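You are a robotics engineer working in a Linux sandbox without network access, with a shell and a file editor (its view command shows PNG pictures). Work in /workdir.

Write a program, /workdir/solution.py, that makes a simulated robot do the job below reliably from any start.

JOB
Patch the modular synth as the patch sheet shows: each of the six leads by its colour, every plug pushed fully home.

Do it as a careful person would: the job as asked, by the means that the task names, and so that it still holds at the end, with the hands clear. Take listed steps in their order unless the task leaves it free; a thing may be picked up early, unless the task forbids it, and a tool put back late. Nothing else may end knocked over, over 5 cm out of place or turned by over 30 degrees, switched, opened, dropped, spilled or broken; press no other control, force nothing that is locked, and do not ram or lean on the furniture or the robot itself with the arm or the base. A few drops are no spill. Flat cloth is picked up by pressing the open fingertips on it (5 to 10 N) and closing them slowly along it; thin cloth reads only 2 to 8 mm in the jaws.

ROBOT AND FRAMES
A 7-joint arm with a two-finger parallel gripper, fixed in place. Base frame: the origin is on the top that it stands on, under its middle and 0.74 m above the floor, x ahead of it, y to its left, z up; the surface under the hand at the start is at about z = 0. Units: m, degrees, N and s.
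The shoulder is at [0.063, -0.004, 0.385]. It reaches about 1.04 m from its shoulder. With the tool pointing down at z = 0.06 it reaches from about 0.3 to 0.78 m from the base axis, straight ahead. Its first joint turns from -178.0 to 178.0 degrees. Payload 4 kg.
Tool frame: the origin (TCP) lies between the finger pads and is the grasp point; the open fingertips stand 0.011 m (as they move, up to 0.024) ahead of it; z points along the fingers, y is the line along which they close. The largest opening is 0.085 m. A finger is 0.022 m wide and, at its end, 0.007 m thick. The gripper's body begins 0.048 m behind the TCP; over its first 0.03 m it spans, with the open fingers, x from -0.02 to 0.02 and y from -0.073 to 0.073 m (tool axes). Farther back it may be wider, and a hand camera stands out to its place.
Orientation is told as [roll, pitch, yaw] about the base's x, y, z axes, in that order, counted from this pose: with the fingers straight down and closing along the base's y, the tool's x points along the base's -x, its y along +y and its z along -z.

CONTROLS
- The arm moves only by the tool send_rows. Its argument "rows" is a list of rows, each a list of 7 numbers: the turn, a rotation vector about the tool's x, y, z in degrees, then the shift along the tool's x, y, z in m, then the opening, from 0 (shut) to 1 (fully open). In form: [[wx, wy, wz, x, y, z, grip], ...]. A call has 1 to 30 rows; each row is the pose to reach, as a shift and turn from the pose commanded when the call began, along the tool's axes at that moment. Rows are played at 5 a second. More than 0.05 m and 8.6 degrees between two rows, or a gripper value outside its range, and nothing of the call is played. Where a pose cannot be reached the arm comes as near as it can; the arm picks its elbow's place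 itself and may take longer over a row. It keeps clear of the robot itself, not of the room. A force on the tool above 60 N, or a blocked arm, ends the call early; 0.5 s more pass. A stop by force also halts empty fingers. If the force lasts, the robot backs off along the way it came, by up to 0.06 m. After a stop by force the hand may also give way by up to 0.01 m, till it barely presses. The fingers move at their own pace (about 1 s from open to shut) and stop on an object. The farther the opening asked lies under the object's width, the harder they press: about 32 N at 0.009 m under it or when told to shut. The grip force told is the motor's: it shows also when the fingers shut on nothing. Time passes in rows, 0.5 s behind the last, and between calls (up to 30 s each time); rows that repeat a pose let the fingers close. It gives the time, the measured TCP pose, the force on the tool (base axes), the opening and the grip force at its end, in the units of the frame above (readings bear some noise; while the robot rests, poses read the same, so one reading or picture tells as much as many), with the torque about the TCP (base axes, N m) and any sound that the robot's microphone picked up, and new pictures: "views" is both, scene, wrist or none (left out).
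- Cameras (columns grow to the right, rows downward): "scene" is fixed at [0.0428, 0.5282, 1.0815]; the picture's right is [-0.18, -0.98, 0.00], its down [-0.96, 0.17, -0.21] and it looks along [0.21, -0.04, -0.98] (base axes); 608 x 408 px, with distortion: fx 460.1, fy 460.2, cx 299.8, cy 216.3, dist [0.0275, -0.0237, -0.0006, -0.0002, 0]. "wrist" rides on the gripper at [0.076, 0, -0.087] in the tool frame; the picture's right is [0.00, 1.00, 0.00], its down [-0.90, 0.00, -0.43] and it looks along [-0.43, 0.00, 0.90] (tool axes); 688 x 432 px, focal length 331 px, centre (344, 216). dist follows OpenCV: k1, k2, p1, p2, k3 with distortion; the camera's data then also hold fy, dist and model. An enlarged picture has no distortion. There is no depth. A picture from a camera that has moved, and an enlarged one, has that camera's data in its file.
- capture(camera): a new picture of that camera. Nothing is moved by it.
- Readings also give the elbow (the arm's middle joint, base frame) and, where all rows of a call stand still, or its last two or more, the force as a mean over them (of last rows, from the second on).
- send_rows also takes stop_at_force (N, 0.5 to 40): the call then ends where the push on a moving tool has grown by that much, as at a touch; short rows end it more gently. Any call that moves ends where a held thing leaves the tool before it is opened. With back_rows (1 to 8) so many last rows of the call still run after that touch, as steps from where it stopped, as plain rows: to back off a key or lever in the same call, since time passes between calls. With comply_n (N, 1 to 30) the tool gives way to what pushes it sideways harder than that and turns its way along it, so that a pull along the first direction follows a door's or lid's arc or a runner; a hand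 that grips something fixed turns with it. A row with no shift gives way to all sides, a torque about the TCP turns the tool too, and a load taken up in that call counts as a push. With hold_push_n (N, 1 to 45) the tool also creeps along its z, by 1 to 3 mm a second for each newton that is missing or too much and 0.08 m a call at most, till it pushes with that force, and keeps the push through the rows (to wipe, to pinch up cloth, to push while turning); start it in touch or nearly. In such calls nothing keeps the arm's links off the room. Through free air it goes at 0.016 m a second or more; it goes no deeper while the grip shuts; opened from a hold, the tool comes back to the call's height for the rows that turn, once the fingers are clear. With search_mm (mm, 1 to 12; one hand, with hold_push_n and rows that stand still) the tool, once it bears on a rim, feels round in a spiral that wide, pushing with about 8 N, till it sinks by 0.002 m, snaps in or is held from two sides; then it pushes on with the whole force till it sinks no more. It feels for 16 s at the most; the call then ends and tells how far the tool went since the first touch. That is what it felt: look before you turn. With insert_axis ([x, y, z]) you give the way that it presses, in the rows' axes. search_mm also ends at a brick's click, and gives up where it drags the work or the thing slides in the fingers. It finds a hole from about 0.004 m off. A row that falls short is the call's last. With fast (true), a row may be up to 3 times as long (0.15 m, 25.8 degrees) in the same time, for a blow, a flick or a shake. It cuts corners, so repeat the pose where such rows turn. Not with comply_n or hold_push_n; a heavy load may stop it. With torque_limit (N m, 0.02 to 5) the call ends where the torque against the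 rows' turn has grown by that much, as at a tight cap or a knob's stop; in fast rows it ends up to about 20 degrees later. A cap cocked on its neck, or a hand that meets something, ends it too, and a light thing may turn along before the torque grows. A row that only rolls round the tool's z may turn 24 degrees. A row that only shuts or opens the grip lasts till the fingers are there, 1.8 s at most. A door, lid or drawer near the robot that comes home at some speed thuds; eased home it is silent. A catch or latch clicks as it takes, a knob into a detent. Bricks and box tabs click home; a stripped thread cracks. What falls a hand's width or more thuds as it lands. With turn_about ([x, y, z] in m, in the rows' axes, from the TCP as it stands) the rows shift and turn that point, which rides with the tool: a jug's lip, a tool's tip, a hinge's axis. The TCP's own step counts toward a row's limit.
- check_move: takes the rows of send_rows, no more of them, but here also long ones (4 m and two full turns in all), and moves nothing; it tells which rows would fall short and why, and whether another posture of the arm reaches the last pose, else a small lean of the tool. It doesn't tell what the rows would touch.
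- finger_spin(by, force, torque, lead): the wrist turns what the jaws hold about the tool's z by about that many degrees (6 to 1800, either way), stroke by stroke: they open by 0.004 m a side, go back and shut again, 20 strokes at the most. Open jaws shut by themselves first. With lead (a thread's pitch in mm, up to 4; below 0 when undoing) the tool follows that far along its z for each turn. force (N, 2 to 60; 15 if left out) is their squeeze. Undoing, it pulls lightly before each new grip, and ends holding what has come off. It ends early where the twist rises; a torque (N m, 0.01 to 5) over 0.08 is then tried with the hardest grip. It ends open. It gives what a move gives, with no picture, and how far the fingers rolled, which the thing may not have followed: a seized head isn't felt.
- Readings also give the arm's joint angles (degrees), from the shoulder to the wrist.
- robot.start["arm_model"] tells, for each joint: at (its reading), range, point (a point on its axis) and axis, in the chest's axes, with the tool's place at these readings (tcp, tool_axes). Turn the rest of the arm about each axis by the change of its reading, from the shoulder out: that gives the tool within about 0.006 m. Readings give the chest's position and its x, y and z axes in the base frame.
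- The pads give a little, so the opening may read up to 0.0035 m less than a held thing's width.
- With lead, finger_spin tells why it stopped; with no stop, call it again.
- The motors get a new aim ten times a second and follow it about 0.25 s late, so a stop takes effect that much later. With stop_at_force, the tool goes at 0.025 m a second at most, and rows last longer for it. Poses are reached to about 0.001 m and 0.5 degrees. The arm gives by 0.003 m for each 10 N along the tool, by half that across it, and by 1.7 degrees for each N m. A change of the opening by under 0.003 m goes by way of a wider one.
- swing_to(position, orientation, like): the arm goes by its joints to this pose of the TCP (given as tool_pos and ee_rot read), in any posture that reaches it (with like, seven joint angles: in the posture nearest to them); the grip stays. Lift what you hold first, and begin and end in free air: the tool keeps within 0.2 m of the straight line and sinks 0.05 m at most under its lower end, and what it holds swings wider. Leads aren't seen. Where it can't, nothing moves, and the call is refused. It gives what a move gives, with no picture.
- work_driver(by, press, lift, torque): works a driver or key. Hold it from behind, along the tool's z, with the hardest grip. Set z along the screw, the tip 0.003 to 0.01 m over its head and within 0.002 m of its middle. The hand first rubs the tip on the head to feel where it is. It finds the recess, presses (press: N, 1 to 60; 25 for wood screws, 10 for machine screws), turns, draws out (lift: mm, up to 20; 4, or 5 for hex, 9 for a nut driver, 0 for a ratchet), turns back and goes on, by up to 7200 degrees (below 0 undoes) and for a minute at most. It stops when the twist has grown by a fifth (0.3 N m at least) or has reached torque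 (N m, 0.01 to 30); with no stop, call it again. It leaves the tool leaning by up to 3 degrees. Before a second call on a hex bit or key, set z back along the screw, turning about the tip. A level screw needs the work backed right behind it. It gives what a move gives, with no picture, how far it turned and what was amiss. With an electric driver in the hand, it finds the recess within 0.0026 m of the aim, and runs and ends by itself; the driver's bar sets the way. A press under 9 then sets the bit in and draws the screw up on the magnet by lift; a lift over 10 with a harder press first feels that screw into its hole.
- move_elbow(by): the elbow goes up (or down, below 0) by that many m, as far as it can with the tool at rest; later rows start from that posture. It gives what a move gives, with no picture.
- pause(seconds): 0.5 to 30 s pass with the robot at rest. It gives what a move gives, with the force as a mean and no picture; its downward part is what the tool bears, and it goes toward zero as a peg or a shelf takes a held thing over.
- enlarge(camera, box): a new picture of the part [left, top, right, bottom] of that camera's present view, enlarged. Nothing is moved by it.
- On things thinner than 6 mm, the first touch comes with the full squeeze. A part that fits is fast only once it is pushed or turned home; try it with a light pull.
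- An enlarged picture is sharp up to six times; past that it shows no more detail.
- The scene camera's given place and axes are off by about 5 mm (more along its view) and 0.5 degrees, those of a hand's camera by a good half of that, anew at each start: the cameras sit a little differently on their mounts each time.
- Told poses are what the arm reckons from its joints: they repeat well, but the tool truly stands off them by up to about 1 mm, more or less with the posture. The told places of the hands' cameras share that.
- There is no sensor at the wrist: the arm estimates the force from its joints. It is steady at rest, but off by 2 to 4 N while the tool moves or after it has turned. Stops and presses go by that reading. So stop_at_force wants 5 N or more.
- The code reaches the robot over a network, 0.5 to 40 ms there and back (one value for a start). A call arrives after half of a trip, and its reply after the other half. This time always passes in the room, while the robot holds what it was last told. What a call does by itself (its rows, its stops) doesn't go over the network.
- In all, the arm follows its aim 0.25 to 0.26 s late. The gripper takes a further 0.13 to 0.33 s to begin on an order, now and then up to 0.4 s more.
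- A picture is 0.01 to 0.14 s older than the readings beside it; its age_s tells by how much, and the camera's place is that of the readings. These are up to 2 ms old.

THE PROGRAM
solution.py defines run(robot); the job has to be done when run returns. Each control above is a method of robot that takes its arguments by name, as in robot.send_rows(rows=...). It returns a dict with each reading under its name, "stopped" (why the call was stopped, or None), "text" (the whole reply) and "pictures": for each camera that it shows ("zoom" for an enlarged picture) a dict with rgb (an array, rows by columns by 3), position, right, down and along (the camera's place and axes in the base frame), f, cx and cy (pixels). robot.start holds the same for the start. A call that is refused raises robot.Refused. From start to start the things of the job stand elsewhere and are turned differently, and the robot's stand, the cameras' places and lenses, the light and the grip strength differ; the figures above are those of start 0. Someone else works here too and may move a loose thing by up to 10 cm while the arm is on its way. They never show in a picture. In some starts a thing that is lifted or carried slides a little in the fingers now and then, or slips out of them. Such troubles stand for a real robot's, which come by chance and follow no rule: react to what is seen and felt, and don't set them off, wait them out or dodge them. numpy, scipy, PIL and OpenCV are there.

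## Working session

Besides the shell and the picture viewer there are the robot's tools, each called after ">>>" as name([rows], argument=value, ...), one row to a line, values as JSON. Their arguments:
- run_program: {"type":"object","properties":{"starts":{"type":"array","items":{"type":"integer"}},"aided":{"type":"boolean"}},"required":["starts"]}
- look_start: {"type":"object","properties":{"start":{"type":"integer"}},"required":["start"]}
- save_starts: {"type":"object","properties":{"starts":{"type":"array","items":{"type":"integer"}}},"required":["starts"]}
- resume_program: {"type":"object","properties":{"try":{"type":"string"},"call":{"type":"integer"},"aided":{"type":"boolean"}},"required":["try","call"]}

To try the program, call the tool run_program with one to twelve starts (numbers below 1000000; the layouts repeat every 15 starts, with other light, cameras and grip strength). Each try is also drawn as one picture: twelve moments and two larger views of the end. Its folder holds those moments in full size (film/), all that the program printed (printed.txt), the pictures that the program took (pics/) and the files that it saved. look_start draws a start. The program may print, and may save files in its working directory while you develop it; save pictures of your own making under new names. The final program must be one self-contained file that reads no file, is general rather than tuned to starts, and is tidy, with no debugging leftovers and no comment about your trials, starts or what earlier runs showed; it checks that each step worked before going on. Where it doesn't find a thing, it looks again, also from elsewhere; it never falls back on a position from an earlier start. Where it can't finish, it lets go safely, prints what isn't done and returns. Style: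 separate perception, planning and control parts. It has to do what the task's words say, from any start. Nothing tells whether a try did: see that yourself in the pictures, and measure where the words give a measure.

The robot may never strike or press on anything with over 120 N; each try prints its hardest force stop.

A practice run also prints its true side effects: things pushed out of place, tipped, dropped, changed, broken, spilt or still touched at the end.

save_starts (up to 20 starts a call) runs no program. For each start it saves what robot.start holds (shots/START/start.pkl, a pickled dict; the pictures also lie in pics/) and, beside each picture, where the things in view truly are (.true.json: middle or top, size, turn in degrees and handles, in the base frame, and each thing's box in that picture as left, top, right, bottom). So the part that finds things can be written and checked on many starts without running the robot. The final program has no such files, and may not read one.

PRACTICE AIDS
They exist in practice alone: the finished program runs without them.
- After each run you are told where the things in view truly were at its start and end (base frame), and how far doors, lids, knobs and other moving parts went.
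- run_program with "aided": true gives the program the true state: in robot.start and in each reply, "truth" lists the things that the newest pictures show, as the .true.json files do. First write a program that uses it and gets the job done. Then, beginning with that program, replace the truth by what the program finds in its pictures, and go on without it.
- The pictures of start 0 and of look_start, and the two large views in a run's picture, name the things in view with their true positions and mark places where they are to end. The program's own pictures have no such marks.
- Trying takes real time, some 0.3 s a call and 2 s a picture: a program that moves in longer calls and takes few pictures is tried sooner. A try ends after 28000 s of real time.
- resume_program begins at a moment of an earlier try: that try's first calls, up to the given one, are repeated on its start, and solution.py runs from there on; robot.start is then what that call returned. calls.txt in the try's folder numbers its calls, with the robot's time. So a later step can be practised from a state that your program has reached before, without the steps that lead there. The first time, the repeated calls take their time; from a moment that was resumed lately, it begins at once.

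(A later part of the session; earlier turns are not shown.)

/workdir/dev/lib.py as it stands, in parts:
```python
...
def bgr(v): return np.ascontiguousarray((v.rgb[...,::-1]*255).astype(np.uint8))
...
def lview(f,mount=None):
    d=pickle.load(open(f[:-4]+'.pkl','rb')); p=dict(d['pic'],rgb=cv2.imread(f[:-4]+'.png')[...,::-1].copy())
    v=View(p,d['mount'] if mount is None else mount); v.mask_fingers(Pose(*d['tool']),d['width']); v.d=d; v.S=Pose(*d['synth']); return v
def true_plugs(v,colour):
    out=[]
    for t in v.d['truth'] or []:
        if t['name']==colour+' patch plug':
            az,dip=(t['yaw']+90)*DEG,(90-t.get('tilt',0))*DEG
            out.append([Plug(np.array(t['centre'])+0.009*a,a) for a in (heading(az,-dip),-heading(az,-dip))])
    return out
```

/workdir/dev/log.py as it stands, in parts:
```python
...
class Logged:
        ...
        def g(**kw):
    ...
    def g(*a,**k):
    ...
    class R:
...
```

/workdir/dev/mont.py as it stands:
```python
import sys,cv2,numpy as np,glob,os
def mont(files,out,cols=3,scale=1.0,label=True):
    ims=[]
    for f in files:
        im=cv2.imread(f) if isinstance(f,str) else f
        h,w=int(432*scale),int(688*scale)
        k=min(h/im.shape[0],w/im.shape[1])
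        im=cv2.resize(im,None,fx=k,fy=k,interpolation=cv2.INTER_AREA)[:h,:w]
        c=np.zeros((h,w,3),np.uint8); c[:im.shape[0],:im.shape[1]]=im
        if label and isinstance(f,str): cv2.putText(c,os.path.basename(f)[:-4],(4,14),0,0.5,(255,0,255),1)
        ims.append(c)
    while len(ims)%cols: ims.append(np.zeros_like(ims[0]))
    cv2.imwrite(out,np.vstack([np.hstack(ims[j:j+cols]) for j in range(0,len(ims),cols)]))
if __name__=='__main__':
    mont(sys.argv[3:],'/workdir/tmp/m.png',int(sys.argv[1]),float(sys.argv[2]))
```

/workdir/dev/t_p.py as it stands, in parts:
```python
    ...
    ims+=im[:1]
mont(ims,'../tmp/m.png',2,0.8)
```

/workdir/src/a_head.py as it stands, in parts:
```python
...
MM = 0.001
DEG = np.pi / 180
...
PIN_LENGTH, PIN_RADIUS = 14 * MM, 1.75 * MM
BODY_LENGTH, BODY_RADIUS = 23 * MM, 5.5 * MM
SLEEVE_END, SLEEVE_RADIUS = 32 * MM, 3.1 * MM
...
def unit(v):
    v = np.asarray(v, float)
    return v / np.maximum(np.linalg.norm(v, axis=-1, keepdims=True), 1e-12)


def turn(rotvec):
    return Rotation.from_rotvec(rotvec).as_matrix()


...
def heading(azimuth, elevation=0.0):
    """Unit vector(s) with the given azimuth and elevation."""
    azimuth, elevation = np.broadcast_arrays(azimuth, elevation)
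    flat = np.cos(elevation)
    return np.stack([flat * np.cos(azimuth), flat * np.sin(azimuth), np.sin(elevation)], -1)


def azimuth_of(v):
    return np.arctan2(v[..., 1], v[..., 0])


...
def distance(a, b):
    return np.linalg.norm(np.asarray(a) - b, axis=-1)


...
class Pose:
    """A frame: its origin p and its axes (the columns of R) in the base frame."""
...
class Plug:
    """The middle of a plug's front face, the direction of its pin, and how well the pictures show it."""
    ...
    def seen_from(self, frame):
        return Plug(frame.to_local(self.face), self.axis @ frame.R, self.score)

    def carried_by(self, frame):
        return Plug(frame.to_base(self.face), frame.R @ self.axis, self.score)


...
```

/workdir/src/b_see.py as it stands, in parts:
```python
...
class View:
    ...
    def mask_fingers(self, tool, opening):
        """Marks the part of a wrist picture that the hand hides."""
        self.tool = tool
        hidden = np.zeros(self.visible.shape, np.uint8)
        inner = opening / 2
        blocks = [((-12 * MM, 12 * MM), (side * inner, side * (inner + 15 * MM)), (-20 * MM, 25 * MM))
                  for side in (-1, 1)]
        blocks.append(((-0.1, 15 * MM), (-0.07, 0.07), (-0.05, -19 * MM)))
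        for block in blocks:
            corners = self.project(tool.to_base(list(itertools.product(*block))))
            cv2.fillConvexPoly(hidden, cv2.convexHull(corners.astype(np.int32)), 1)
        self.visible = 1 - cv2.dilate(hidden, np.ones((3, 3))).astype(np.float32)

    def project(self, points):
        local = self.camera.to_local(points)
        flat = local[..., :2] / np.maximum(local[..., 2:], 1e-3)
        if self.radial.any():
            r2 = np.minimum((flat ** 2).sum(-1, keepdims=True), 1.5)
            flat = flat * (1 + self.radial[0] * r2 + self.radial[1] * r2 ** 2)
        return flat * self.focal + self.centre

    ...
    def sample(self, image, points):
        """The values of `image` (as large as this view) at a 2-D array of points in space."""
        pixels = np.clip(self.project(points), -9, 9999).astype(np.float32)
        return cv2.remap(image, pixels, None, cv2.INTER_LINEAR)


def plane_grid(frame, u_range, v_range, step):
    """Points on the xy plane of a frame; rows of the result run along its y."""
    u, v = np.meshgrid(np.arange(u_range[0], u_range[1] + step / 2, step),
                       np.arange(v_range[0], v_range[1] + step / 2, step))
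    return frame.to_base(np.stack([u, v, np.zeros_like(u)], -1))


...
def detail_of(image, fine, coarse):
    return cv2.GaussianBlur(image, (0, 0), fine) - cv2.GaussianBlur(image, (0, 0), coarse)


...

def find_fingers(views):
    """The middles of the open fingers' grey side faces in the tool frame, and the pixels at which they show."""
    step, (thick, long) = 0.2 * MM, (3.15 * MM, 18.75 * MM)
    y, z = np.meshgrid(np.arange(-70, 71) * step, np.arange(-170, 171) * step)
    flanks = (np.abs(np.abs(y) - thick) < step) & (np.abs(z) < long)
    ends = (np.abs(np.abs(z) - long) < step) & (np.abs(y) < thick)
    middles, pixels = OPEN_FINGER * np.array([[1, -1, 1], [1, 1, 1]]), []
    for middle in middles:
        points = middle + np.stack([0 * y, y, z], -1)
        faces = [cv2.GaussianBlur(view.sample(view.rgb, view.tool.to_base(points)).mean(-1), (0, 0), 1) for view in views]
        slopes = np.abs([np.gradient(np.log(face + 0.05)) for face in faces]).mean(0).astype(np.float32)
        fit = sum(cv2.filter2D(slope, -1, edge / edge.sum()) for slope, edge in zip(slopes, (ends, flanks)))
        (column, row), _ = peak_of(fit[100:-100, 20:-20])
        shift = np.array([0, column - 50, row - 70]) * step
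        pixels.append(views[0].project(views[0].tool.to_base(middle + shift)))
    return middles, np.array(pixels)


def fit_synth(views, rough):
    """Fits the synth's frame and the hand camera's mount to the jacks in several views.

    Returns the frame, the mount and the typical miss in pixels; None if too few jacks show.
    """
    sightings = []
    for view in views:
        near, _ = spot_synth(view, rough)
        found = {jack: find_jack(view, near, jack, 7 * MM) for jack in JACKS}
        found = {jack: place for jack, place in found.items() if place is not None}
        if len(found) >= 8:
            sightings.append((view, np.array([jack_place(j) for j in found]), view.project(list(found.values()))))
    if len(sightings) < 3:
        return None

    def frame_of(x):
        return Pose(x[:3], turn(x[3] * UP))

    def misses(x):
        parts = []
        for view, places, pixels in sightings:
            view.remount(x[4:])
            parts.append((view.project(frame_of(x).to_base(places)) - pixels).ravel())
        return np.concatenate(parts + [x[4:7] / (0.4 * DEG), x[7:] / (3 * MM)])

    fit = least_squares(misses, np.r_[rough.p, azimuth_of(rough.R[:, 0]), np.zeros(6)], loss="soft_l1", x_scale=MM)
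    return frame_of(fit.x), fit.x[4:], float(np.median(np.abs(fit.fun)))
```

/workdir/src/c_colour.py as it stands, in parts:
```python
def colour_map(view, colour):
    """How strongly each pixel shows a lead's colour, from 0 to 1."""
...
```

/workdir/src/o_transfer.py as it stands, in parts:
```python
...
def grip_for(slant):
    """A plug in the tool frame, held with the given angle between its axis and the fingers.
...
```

View /workdir/tmp/m1.png

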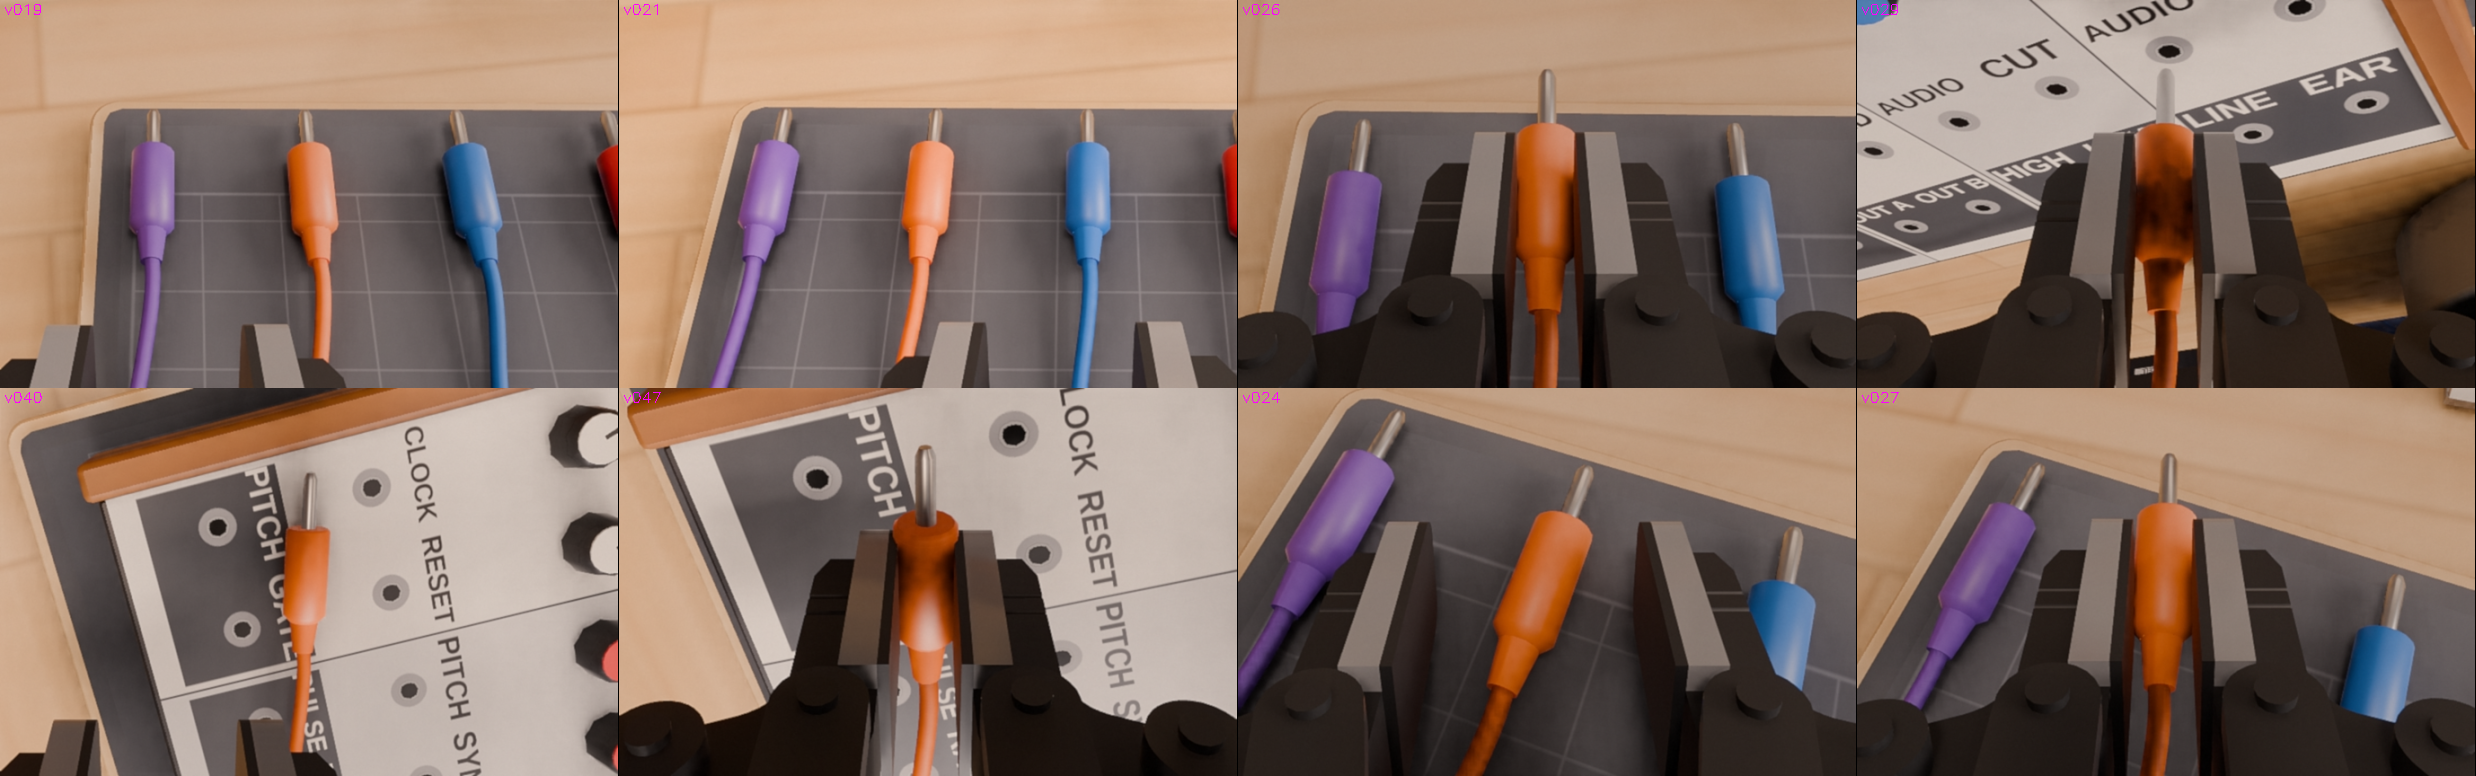

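View /workdir/tmp/m.png

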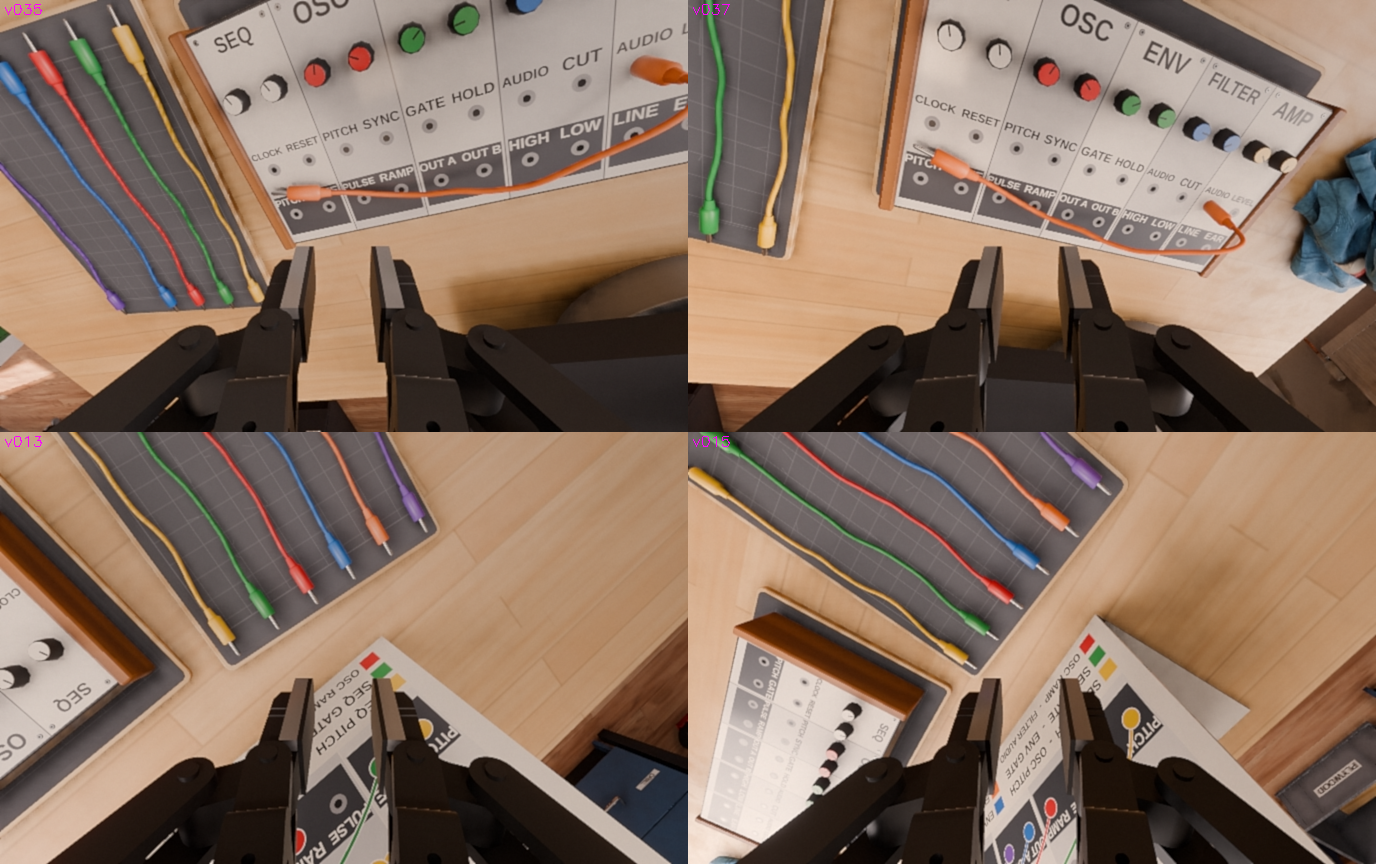

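```bash
cd /workdir && python - <<'EOF'
import re
s=open('src/b_see.py').read()
a=s.index('def find_fingers'); b=s.index('def fit_synth')
s=s[:a]+s[b:]
s=s.replace("        self.tool = tool\n","")
open('src/b_see.py','w').write(s)
s=open('src/a_head.py').read()
s=re.sub(r"OPEN_FINGER = .*\n","",s)
open('src/a_head.py','w').write(s)
EOF
cat > src/d_plug.py <<'EOF'
# Points of a plug's outline: (part, place along the axis, radius, angle round the axis from the side to the
# front, share of the outward direction that lies along the axis).
COLOURED_OUTLINE = np.array(
    [(part, -along * MM, BODY_RADIUS, angle * DEG, 0.0)
     for part, angle in enumerate((0, 180)) for along in (2.5, 7, 11.5, 16, 20.5)]
    + [(2, -0.3 * MM, 5.3 * MM, angle * DEG, 1.0) for angle in (45, 62, 118, 135)]
    + [(3, -24.2 * MM, 4.5 * MM, angle * DEG, -0.7) for angle in (-15, 195)]
    + [(4, -along * MM, radius * MM, angle * DEG, 0.0) for angle in (0, 180) for along, radius in ((28, 3.2), (31, 2.8))])
WHOLE_OUTLINE = np.vstack(
    [COLOURED_OUTLINE,
     [(4, -SLEEVE_END, 2.7 * MM, angle * DEG, -1.0) for angle in (-32, 212)],
     [(5, along * MM, PIN_RADIUS, angle * DEG, 0.0) for angle in (0, 180) for along in (5, 8, 11)],
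     [(5, PIN_LENGTH, 0.4 * MM, 90 * DEG, 1.0)] * 2])


def outline_points(table, faces, axes, eye):
    """Where the outline points of plugs lie as seen from `eye`, and the outward directions there."""
    _, along, radius, angle, forward = (column[:, None] for column in table.T)
    faces, axes = faces[:, None], axes[:, None]
    sight = unit(faces - eye)
    side = unit(np.cross(axes, sight))
    front = np.cross(side, axes) * -np.sign((sight * axes).sum(-1, keepdims=True))
    points = faces + along * axes + radius * (np.cos(angle) * side + np.sin(angle) * front)
    return points, forward * np.cross(sight, side) + np.sqrt(1 - forward ** 2) * np.sign(np.cos(angle)) * side


class PlugFinder:
    """Finds the plugs of one colour by laying a plug's outline over the colour's edges in several views.

    Where a method takes `shifts` and `turns`, their rows are the ways in which a plug may differ from a guess.
    """

    WEIGHTS = np.array([0.27, 0.27, 0.2, 0.1, 0.16])
    ANY_SHIFT, ANY_TURN = np.eye(3) * 3 * MM, np.eye(3) * 12 * DEG

    def __init__(self, views, colour):
        self.views = views
        self.maps = [np.dstack([colour_map(view, colour), view.visible]) for view in views]
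        self.random = np.random.default_rng(0)

    @staticmethod
    def varied(plug, amounts, shifts, turns):
        axes = turn(amounts[:, len(shifts):] @ turns) @ plug.axis
        return plug.middle + amounts[:, :len(shifts)] @ shifts + axes * BODY_LENGTH / 2, axes

    def scores(self, faces, axes, reach):
        """For each plug pose, the colour's drop across its outline: a geometric mean over parts and views."""
        parts = (COLOURED_OUTLINE[:, :1] == np.arange(len(self.WEIGHTS))).astype(float)
        total, count = 0.0, 0.0
        for view, strength in zip(self.views, self.maps):
            points, outward = outline_points(COLOURED_OUTLINE, faces, axes, view.camera.p)
            inside, outside = (view.sample(strength, points + way * reach * outward) for way in (-1, 1))
            seen = inside[..., 1] * outside[..., 1]
            drop = (np.clip(inside[..., 0] - outside[..., 0], -0.1, 0.6) * seen) @ parts / (seen @ parts + 1e-3)
            weights = self.WEIGHTS * (seen @ parts) / parts.sum(0)
            total = total + (weights * np.log(np.maximum(drop, 0) + 0.02)).sum(1)
            count = count + weights.sum(1)
        needed = 0.8 * min(len(self.views), 2)
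        return np.exp((total + np.maximum(needed - count, 0) * np.log(0.02)) / np.maximum(count, needed)) - 0.02

    def refine(self, plug, shifts=ANY_SHIFT, turns=ANY_TURN):
        """The best fit to the colour near a guess."""
        mean, spread = np.zeros(len(shifts) + len(turns)), np.eye(len(shifts) + len(turns))
        for reach in np.r_[np.linspace(2.4, 1.0, 9), np.ones(6)] * MM:
            trials = np.vstack([mean, self.random.multivariate_normal(mean, spread, 160)])
            faces, axes = self.varied(plug, trials, shifts, turns)
            scores = self.scores(faces, axes, reach)
            best = trials[np.argsort(-scores)[:20]]
            spread = 0.25 * spread + 0.75 * (best - mean).T @ (best - mean) / len(best)
            mean = best.mean(0)
        return Plug(faces[0], axes[0], float(scores[0]))

    def edges_near(self, plug, within):
        """For each view, the sharpest edge near each outline point: its pixel, and its normal scaled by its trust."""
        offsets, edges = np.linspace(-within, within, 41), []
        for view in self.views:
            points, outward = (a[0] for a in outline_points(WHOLE_OUTLINE, plug.face[None], plug.axis[None], view.camera.p))
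            lines = points[:, None] + offsets[:, None] * outward[:, None]
            smooth = cv2.GaussianBlur(view.rgb, (0, 0), 1.0)
            inside, outside = (view.sample(smooth, lines + way * 0.25 * MM * outward[:, None]) for way in (-1, 1))
            contrast = distance(inside, outside) * view.sample(view.visible, lines) * (1 - 0.6 * (offsets / within) ** 2)
            found = lines[np.arange(len(lines)), contrast.argmax(1)]
            normals = view.project(found + 0.2 * MM * outward) - view.project(found)
            trust = np.minimum(contrast.max(1) / 0.08, 1)
            edges.append((view.project(found), normals * (trust / (normals ** 2).sum(1))[:, None]))
        return edges

    def polish(self, plug, guess, shifts=ANY_SHIFT, turns=ANY_TURN):
        """Fits a refined plug to the very edges in enlarged views; what they leave open is taken from the guess."""
        def misses(amounts):
            faces, axes = self.varied(guess, amounts[None], shifts, turns)
            parts = [((view.project(outline_points(WHOLE_OUTLINE, faces, axes, view.camera.p)[0][0]) - pixels)
                      * normals).sum(1) for view, (pixels, normals) in zip(self.views, edges)]
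            return np.r_[np.arcsinh(np.concatenate(parts)), amounts]

        for within in (1.2 * MM, 0.8 * MM, 0.6 * MM):
            edges = self.edges_near(plug, within)
            start = np.r_[(plug.middle - guess.middle) @ np.linalg.pinv(shifts),
                          np.cross(guess.axis, plug.axis) @ np.linalg.pinv(turns)]
            faces, axes = self.varied(guess, least_squares(misses, start).x[None], shifts, turns)
            plug = Plug(faces[0], axes[0], plug.score)
        return plug

    def lumps(self, centre, half, heights):
        """Points where all views that see them show a lump of the colour as thick as a plug, the best first."""
        step, layers, grids = 2 * MM, [], []
        for z in heights:
            grids.append(plane_grid(Pose(np.r_[centre[:2], z], np.eye(3)), (-half, half), (-half, half), step))
            tops = np.array([view.sample(strength, grids[-1]) for view, strength in zip(self.views, self.maps)])
            lumpy = np.array([detail_of(top[..., 0].copy(), 1.5, 4.0) for top in tops])
            seen = tops[..., 1] > 0.5
            layers.append(np.where(seen, lumpy, 1.0).min(0) * (seen.sum(0) >= min(len(self.views), 2)))
        layers, grids = np.array(layers), np.array(grids)
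        peaks = (layers > 0.03) & (layers == [cv2.dilate(layer, np.ones((5, 5))) for layer in layers])
        found = []
        for point in grids[peaks][np.argsort(-layers[peaks])][:1500]:
            if len(found) < 40 and (not found or distance(found, point).min() > 8 * MM):
                found.append(point)
        return found

    def search(self, centre, half, heights=np.arange(6, 100, 4) * MM):
        """The plugs in a square round `centre`, the clearest first."""
        azimuth, dip, along = (a.ravel() for a in np.meshgrid(
            np.arange(0, 360, 15) * DEG, np.array([-25, 0, 22, 45, 68]) * DEG, np.array([6, 11.5, 17]) * MM))
        axes = heading(azimuth, -dip)
        guesses = []
        for point in self.lumps(centre, half, heights):
            faces = point + along[:, None] * axes
            scores = self.scores(faces, axes, 2.6 * MM)
            k = np.argmax(scores)
            guesses.append(Plug(faces[k], axes[k], scores[k]))
        fits = []
        for guess in sorted(guesses, key=lambda plug: -plug.score)[:8]:
            fits.append(self.refine(guess))
            fits.append(self.refine(Plug(fits[-1].point(-BODY_LENGTH), -fits[-1].axis)))
        plugs = []
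        for fit in sorted(fits, key=lambda plug: -plug.score):
            if all(distance(fit.middle, plug.middle) > 12 * MM for plug in plugs):
                plugs.append(fit)
        return plugs


EOF
cat > dev/t_pol.py <<'EOF'
from lib import *
def desc(p,S):
    l=p.seen_from(S); return f"c{(l.point(-.009)*1000).round(1)} az{azimuth_of(l.axis)/DEG%360:.1f} dip{-np.arcsin(l.axis[2])/DEG:.1f} s{p.score:.2f}"
ims=[]; res=[]
for r,a,b in [('009',19,21),('009',40,42),('008',40,42),('010',32,34),('010',45,47),('010',58,60)]:
    vs=[lview(f'../runs/{r}_start0/v{k:03d}.png') for k in (a,b)]; c=vs[0].d['colour']
    F=PlugFinder(vs,c)
    T=[p for pair in true_plugs(vs[0],c) for p in pair]
    t=max(T,key=lambda p:F.scores(p.face[None],p.axis[None],2*MM)[0])
    p=F.search(t.middle,0.04)[0]; t0=time.time(); q=F.polish(p,p)
    print(r,a,c,'\n  true',desc(t,vs[0].S),'\n  ref ',desc(p,vs[0].S),'\n  pol ',desc(q,vs[0].S),round(time.time()-t0,2))
    for v,(px,n) in zip(vs,F.edges_near(q,0.8*MM)):
        im=bgr(v); P=v.project(outline_points(WHOLE_OUTLINE,q.face[None],q.axis[None],v.camera.p)[0][0])
        res.append(((px-P)*unit(n)).sum(1)*distance(q.face,v.camera.p)/v.focal[0]/MM)
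        c0=P.mean(0).astype(int); im=cv2.resize(cv2.getRectSubPix(im,(161,221),tuple(map(float,c0))),None,fx=3,fy=3,interpolation=cv2.INTER_CUBIC)
        for x in P: cv2.circle(im,tuple(((x-c0+[80,110])*3+1).round().astype(int).tolist()),2,(0,255,0),-1)
        ims.append(im)
print(np.c_[WHOLE_OUTLINE[:,1:4]/[MM,MM,DEG],np.median(res,0),np.std(res,0)].round(2))
cv2.imwrite('../tmp/m.png',np.hstack(ims[::3]))
EOF
cd dev && python t_pol.py
```

```text
009 19 orange 
  true c[-241.5  170.6  -41.6] az83.3 dip-0.0 s0.00 
  ref  c[-240.6  170.6  -40.8] az84.0 dip2.1 s0.50 
  pol  c[-240.9  170.4  -40.3] az83.2 dip1.6 s0.50 0.06
009 40 orange 
  true c[13.4 19.   5.4] az165.3 dip-0.0 s0.00 
  ref  c[13.8 19.4  3.1] az166.2 dip8.5 s0.49 
  pol  c[14.  19.4  3.9] az165.4 dip0.6 s0.49 0.08
008 40 orange 
  true c[76.2 39.4  5.4] az121.3 dip-0.0 s0.00 
  ref  c[77.1 39.3  3.1] az121.1 dip3.0 s0.41 
  pol  c[76.8 39.4  4.1] az121.4 dip-0.3 s0.41 0.06
010 32 blue 
  true c[-201.5  165.8  -41.6] az83.3 dip-0.0 s0.00 
  ref  c[-201.3  165.7  -41.2] az83.5 dip1.3 s0.49 
  pol  c[-201.4  166.5  -41.3] az83.3 dip0.5 s0.49 0.06Traceback (most recent call last):
  File "/workdir/dev/t_pol.py", line 10, in <module>
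    p=F.search(t.middle,0.04)[0]; t0=time.time(); q=F.polish(p,p)
      ~~~~~~~~~~~~~~~~~~~~~~~^^^
IndexError: list index out of range
```

View /workdir/tmp/m.png

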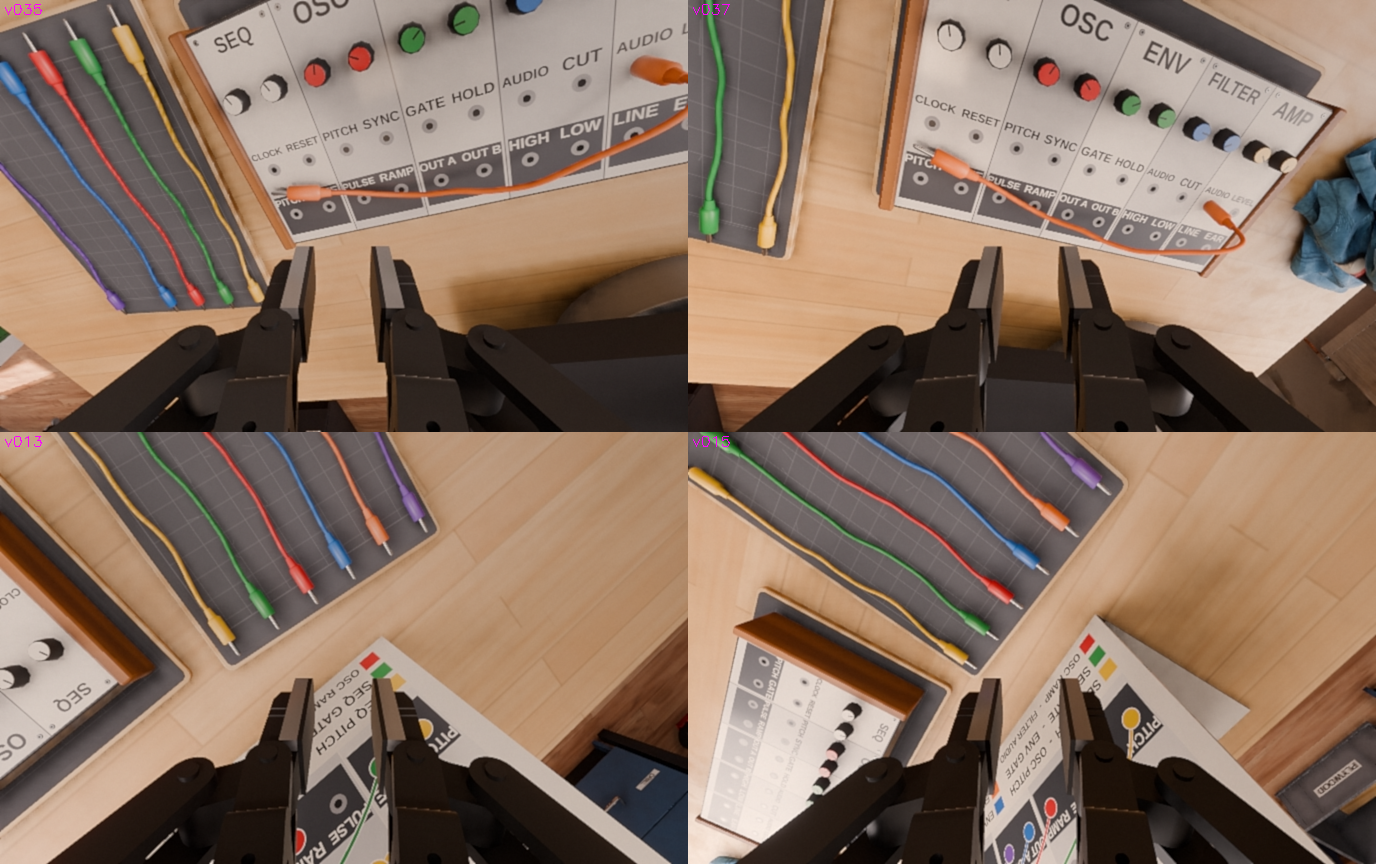

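```bash
cd /workdir/dev && sed -i "s/('010',45,47),//" t_pol.py && cat >> t_pol.py <<'EOF'
ims=ims[::4]
for r,a,sl in [('009',26,30),('009',29,30),('008',26,30),('008',29,30),('009',47,80),('010',27,30),('010',40,30),('010',66,30),('009',56,34)]:
    v=lview(f'../runs/{r}_start0/v{a:03d}.png'); c=v.d['colour']; tool=Pose(*v.d['tool'])
    F=PlugFinder([v],c); g=grip_for(sl*DEG).carried_by(tool); y=tool.R[:,1]; up=np.cross(y,g.axis)
    T=[p for pair in true_plugs(v,c) for p in pair]; t=min(T,key=lambda p:distance(p.face,g.face))
    sh=np.array([g.axis*5*MM,y*0.7*MM,up*1.5*MM]); tu=np.array([y*6*DEG,up*4*DEG])
    p=F.refine(g,sh,tu); q=F.polish(p,g,sh,tu)
    def d(p):
        l=p.seen_from(tool); return f"c{(l.point(-.009)*1000).round(1)} pitch{np.arctan2(l.axis[0],l.axis[2])/DEG:.1f} yaw{np.arcsin(l.axis[1])/DEG:.1f} s{p.score:.2f}"
    print(r,a,c,'\n  true',d(t),'\n  ref ',d(p),'\n  pol ',d(q))
    im=bgr(v); P=v.project(outline_points(WHOLE_OUTLINE,q.face[None],q.axis[None],v.camera.p)[0][0])
    c0=P.mean(0).astype(int); im=cv2.resize(cv2.getRectSubPix(im,(101,331),tuple(map(float,c0))),None,fx=2,fy=2,interpolation=cv2.INTER_CUBIC)
    for x in P: cv2.circle(im,tuple(((x-c0+[50,165])*2+.5).round().astype(int).tolist()),2,(0,255,0),-1)
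    ims.append(im)
cv2.imwrite('../tmp/m.png',np.hstack([i[:660] for i in ims]))
EOF
python t_pol.py
```

```text
009 19 orange 
  true c[-241.5  170.6  -41.6] az83.3 dip-0.0 s0.00 
  ref  c[-240.6  170.6  -40.8] az84.0 dip2.1 s0.50 
  pol  c[-240.9  170.4  -40.3] az83.2 dip1.6 s0.50 0.06
009 40 orange 
  true c[13.4 19.   5.4] az165.3 dip-0.0 s0.00 
  ref  c[13.8 19.4  3.1] az166.2 dip8.5 s0.49 
  pol  c[14.  19.4  3.9] az165.4 dip0.6 s0.49 0.08
008 40 orange 
  true c[76.2 39.4  5.4] az121.3 dip-0.0 s0.00 
  ref  c[77.1 39.3  3.1] az121.1 dip3.0 s0.41 
  pol  c[76.8 39.4  4.1] az121.4 dip-0.3 s0.41 0.06
010 32 blue 
  true c[-201.5  165.8  -41.6] az83.3 dip-0.0 s0.00 
  ref  c[-201.3  165.7  -41.2] az83.5 dip1.3 s0.49 
  pol  c[-201.4  166.5  -41.3] az83.3 dip0.5 s0.49 0.05
010 58 green 
  true c[-122.4  156.3  -41.6] az83.3 dip-0.0 s0.00 
  ref  c[-121.3  156.7  -41.6] az83.4 dip2.4 s0.39 
  pol  c[-121.6  157.1  -41.3] az83.2 dip0.4 s0.39 0.06
[[ -2.5    5.5    0.    -0.04   0.13]
 [ -7.     5.5    0.     0.1    0.1 ]
 [-11.5    5.5    0.     0.04   0.07]
 [-16.     5.5    0.     0.     0.12]
 [-20.5    5.5    0.     0.02   0.11]
 [ -2.5    5.5  180.     0.04   0.08]
 [ -7.     5.5  180.     0.     0.04]
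 [-11.5    5.5  180.     0.04   0.05]
 [-16.     5.5  180.     0.     0.03]
 [-20.5    5.5  180.     0.     0.06]
 [ -0.3    5.3   45.     0.04   0.22]
 [ -0.3    5.3   62.     0.06   0.2 ]
 [ -0.3    5.3  118.     0.02   0.22]
 [ -0.3    5.3  135.     0.02   0.21]
 [-24.2    4.5  -15.    -0.48   0.28]
 [-24.2    4.5  195.    -0.42   0.16]
 [-28.     3.2    0.    -0.06   0.06]
 [-31.     2.8    0.    -0.05   0.14]
 [-28.     3.2  180.    -0.04   0.05]
 [-31.     2.8  180.     0.     0.15]
 [-32.     2.7  -32.     0.08   0.2 ]
 [-32.     2.7  212.    -0.13   0.35]
 [  5.     1.75   0.    -0.12   0.14]
 [  8.     1.75   0.    -0.04   0.15]
 [ 11.     1.75   0.    -0.02   0.1 ]
 [  5.     1.75 180.    -0.18   0.19]
 [  8.     1.75 180.    -0.06   0.24]
 [ 11.     1.75 180.    -0.02   0.08]
 [ 14.     0.4   90.    -0.14   0.21]
 [ 14.     0.4   90.    -0.14   0.21]]
009 26 orange 
  true c[-2.1 -0.5 27.5] pitch33.1 yaw0.7 s0.00 
  ref  c[-4.7  0.7 33.2] pitch16.7 yaw3.4 s0.12 
  pol  c[-3.7 -0.1 31.2] pitch16.0 yaw1.1 s0.12
009 29 orange 
  true c[-2.4  0.2 27.8] pitch34.1 yaw-1.0 s0.00 
  ref  c[-5.8  1.4 32.3] pitch29.6 yaw-3.2 s0.12 
  pol  c[-2.7  0.6 28.4] pitch28.9 yaw-1.3 s0.12
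008 26 orange 
  true c[-4.4 -0.9 24.6] pitch30.6 yaw0.7 s0.00 
  ref  c[-4.5 -1.8 26.1] pitch16.9 yaw1.2 s0.08 
  pol  c[-4.5 -1.2 26. ] pitch20.4 yaw3.4 s0.08
008 29 orange 
  true c[-3.7  0.6 25.1] pitch31.6 yaw-0.4 s0.00 
  ref  c[-5.6  1.5 26.9] pitch24.2 yaw-3.2 s0.10 
  pol  c[-3.8  0.6 25.5] pitch27.0 yaw-0.9 s0.10
009 47 orange 
  true c[ 4.2  0.4 19. ] pitch89.9 yaw-0.1 s0.00 
  ref  c[ 1.5  0.5 21.9] pitch92.3 yaw-1.2 s0.10 
  pol  c[ 2.2  0.7 22. ] pitch92.5 yaw-0.6 s0.10
010 27 orange 
  true c[-2.5 -0.5 28.7] pitch29.0 yaw1.6 s0.00 
  ref  c[-6.4 -0.4 36.7] pitch26.6 yaw-1.2 s0.12 
  pol  c[-3.  -0.4 32. ] pitch22.5 yaw-0.5 s0.12
010 40 blue 
  true c[-1.7 -0.8 28.7] pitch30.0 yaw-5.6 s0.00 
  ref  c[-6.3 -1.5 38. ] pitch24.4 yaw-4.4 s0.26 
  pol  c[-2.6 -1.3 31.5] pitch26.7 yaw-5.6 s0.26
010 66 green 
  true c[-1.7 -1.3 28.9] pitch29.8 yaw-5.3 s0.00 
  ref  c[-5.5 -1.3 36.7] pitch23.0 yaw-4.4 s0.18 
  pol  c[-2.6 -1.2 31.4] pitch29.2 yaw-6.0 s0.18
009 56 orange 
  true c[13.6  0.2 27.3] pitch1.8 yaw15.2 s0.00 
  ref  c[ 9.7  0.3 36.9] pitch52.5 yaw1.6 s0.49 
  pol  c[ 9.3  0.4 35.9] pitch42.5 yaw1.3 s0.49
```

View /workdir/tmp/m.png

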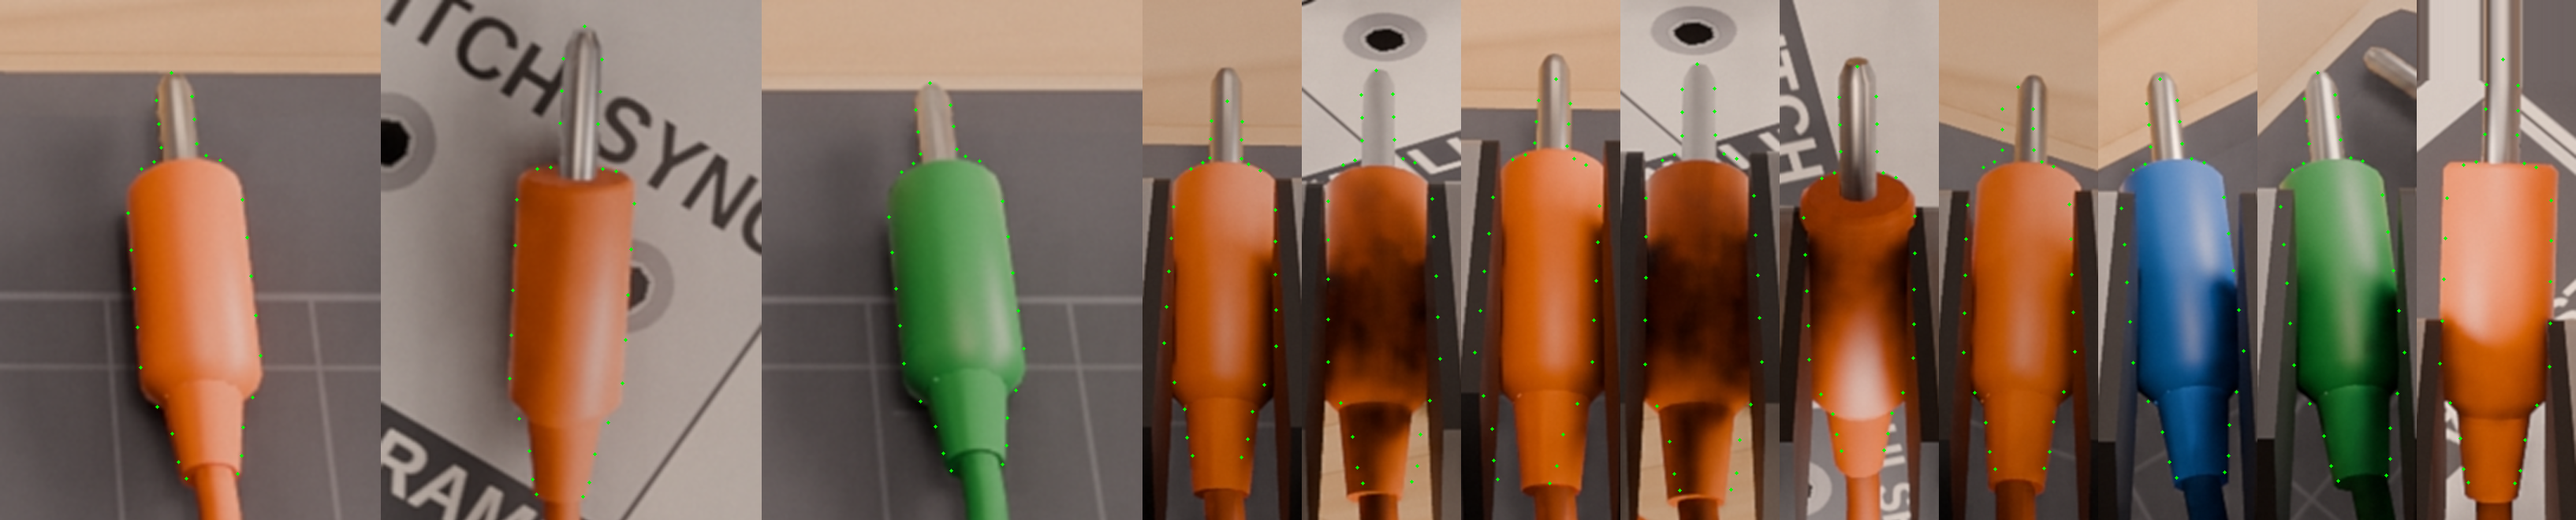

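```bash
cd /workdir && python - <<'EOF'
s=open('src/d_plug.py').read()
a=s.index('    def refine'); b=s.index('    def lumps')
s=s[:a]+'''    def sharpness(self, faces, axes, reach, table=WHOLE_OUTLINE):
        """For each plug pose, how strong the edges of any colour along its outline are."""
        total = 0.0
        for view in self.views:
            points, outward = outline_points(table, faces, axes, view.camera.p)
            inside, outside = (view.sample(view.rgb, points + way * reach * outward) for way in (-1, 1))
            total = total + (np.sqrt(distance(inside, outside)) * view.sample(view.visible, points)).mean(1)
        return total / len(self.views)

    def climb(self, rate, mean, spread, reaches):
        """Improves a vector of amounts by sampling; `rate` takes an array of such vectors and a reach."""
        spread = np.eye(len(mean)) * spread ** 2
        for reach in reaches:
            trials = self.random.multivariate_normal(mean, spread, 200)
            best = trials[np.argsort(-rate(trials, reach))[:24]]
            spread = 0.25 * spread + 0.75 * (best - mean).T @ (best - mean) / len(best)
            mean = best.mean(0)
        return mean

    def fit(self, guess, measure, spread, reaches):
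        def rate(trials, reach):
            return measure(*varied(guess, trials, np.eye(3) * 3 * MM, np.eye(3) * 12 * DEG), reach)

        faces, axes = varied(guess, self.climb(rate, np.zeros(6), spread, reaches)[None],
                             np.eye(3) * 3 * MM, np.eye(3) * 12 * DEG)
        return Plug(faces[0], axes[0], float(self.scores(faces, axes, 1 * MM)[0]))

    def refine(self, guess):
        """The best fit to the colour near a guess."""
        return self.fit(guess, self.scores, 1.0, np.r_[np.linspace(2.4, 1.0, 9), np.ones(4)] * MM)

    def polish(self, plug):
        """Fits a refined plug to the very edges in enlarged views."""
        def measure(faces, axes, reach):
            return self.sharpness(faces, axes, reach) + self.scores(faces, axes, 1 * MM)

        return self.fit(plug, measure, 0.4, np.r_[np.linspace(0.8, 0.25, 9), np.full(6, 0.25)] * MM)

    def in_hand(self, guess, jaw_axis):
        """The plug between the jaws.  One view hardly shows its distance, so that is kept near the guess.

        Its score is how strongly it shows its colour.
        """
        above = unit(np.cross(jaw_axis, guess.axis))
        ways = np.array([guess.axis * 4, jaw_axis * 0.7, above * 0.5]) * MM, np.array([jaw_axis * 8, above * 4]) * DEG

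        def colour(faces, axes):
            return self.views[0].sample(self.maps[0], faces[:, None] - np.array([[0], [4], [28]]) * MM * axes[:, None])[..., 0]

        def rate(trials, reach):
            faces, axes = varied(guess, trials, *ways)
            return (self.sharpness(faces, axes, reach, HELD_OUTLINE) + np.minimum(colour(faces, axes), 0.25).mean(1)
                    - 0.002 * (trials ** 2).sum(1))

        trials = self.random.normal(size=(30000, 5)) * 1.3
        starts = trials[np.argsort(-rate(trials, 0.4 * MM))[:5]]
        ends = np.array([self.climb(rate, start, 0.2, np.linspace(0.4, 0.2, 8) * MM) for start in starts])
        faces, axes = varied(guess, ends[[np.argmax(rate(ends, 0.2 * MM))]], *ways)
        return Plug(faces[0], axes[0], float(np.median(colour(faces, axes))))

'''+s[b:]
a=s.index('    @staticmethod\n    def varied'); b=s.index('    def scores')
s=s[:a]+s[b:]
s=s.replace('''class PlugFinder:
    """Finds the plugs of one colour by laying a plug's outline over the colour's edges in several views.

    Where a method takes `shifts` and `turns`, their rows are the ways in which a plug may differ from a guess.
    """
''','''def varied(plug, amounts, shifts, turns):
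    """Faces and axes of a plug that is shifted and turned about its middle; each row of amounts weighs the ways."""
    axes = turn(amounts[:, len(shifts):] @ turns) @ plug.axis
    return plug.middle + amounts[:, :len(shifts)] @ shifts + axes * BODY_LENGTH / 2, axes


class PlugFinder:
    """Finds the plugs of one colour by laying a plug's outline over the colour's edges in several views."""
''')
s=s.replace("    ANY_SHIFT, ANY_TURN = np.eye(3) * 3 * MM, np.eye(3) * 12 * DEG\n","")
s=s.replace("-24.2 * MM","-23.6 * MM")
s=s.replace("90 * DEG, 1.0)] * 2])\n","90 * DEG, 1.0)] * 2])\nHELD_OUTLINE = WHOLE_OUTLINE[WHOLE_OUTLINE[:, 0] >= 2]\n")
open('src/d_plug.py','w').write(s)
s=open('dev/t_pol.py').read()
s=s.replace("F.polish(p,p)","F.polish(p)").replace("for v,(px,n) in zip(vs,F.edges_near(q,0.8*MM)):","for v in vs:")
s='\n'.join(l for l in s.split('\n') if 'res.append' not in l and 'np.median(res' not in l)
s=s.replace("p=F.refine(g,sh,tu); q=F.polish(p,g,sh,tu)","p=g; q=F.in_hand(g,y)").replace("'\\n  ref ',d(p),","")
open('dev/t_pol.py','w').write(s)
EOF
cd dev; time python t_pol.py
```

```text
009 19 orange 
  true c[-241.5  170.6  -41.6] az83.3 dip-0.0 s0.00 
  ref  c[-240.7  169.9  -40.3] az83.2 dip-1.5 s0.50 
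  pol  c[-240.9  170.2  -40.3] az83.2 dip1.0 s0.49 0.05
009 40 orange 
  true c[13.4 19.   5.4] az165.3 dip-0.0 s0.00 
  ref  c[13.8 19.3  3.4] az166.2 dip8.7 s0.49 
  pol  c[14.  19.5  3.8] az165.6 dip0.9 s0.48 0.05
008 40 orange 
  true c[76.2 39.4  5.4] az121.3 dip-0.0 s0.00 
  ref  c[77.2 39.3  3.3] az121.2 dip4.1 s0.42 
  pol  c[76.8 39.5  4.2] az121.3 dip0.7 s0.41 0.05
010 32 blue 
  true c[-201.5  165.8  -41.6] az83.3 dip-0.0 s0.00 
  ref  c[-201.3  165.6  -41.2] az83.4 dip-0.9 s0.49 
  pol  c[-201.4  166.3  -41.3] az83.3 dip0.7 s0.47 0.05
010 58 green 
  true c[-122.4  156.3  -41.6] az83.3 dip-0.0 s0.00 
  ref  c[-121.4  156.4  -41.3] az83.0 dip-0.1 s0.40 
  pol  c[-121.6  157.   -41.4] az83.2 dip-0.4 s0.38 0.05
009 26 orange 
  true c[-2.1 -0.5 27.5] pitch33.1 yaw0.7 s0.00 
  pol  c[-1.1 -0.1 30.2] pitch23.9 yaw1.1 s0.53
009 29 orange 
  true c[-2.4  0.2 27.8] pitch34.1 yaw-1.0 s0.00 
  pol  c[-1.9 -0.1 26.2] pitch41.6 yaw2.0 s0.82
008 26 orange 
  true c[-4.4 -0.9 24.6] pitch30.6 yaw0.7 s0.00 
  pol  c[-3.9 -0.2 26.4] pitch14.9 yaw0.2 s0.69
008 29 orange 
  true c[-3.7  0.6 25.1] pitch31.6 yaw-0.4 s0.00 
  pol  c[-3.5 -0.  24.9] pitch38.1 yaw1.8 s0.83
009 47 orange 
  true c[ 4.2  0.4 19. ] pitch89.9 yaw-0.1 s0.00 
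  pol  c[ 2.9  0.4 20.5] pitch86.9 yaw-0.0 s0.59
010 27 orange 
  true c[-2.5 -0.5 28.7] pitch29.0 yaw1.6 s0.00 
  pol  c[-1.3  0.4 30.3] pitch25.0 yaw2.0 s0.60
010 40 blue 
  true c[-1.7 -0.8 28.7] pitch30.0 yaw-5.6 s0.00 
  pol  c[-1.7 -1.2 30.2] pitch20.4 yaw-5.0 s0.46
010 66 green 
  true c[-1.7 -1.3 28.9] pitch29.8 yaw-5.3 s0.00 
  pol  c[-1.6 -1.2 29.8] pitch21.5 yaw-5.4 s0.30
009 56 orange 
  true c[13.6  0.2 27.3] pitch1.8 yaw15.2 s0.00 
  pol  c[ 5.5 -1.3 38.4] pitch45.4 yaw-3.3 s0.37
real	0m4.268s
user	0m4.235s
sys	0m0.259s
```

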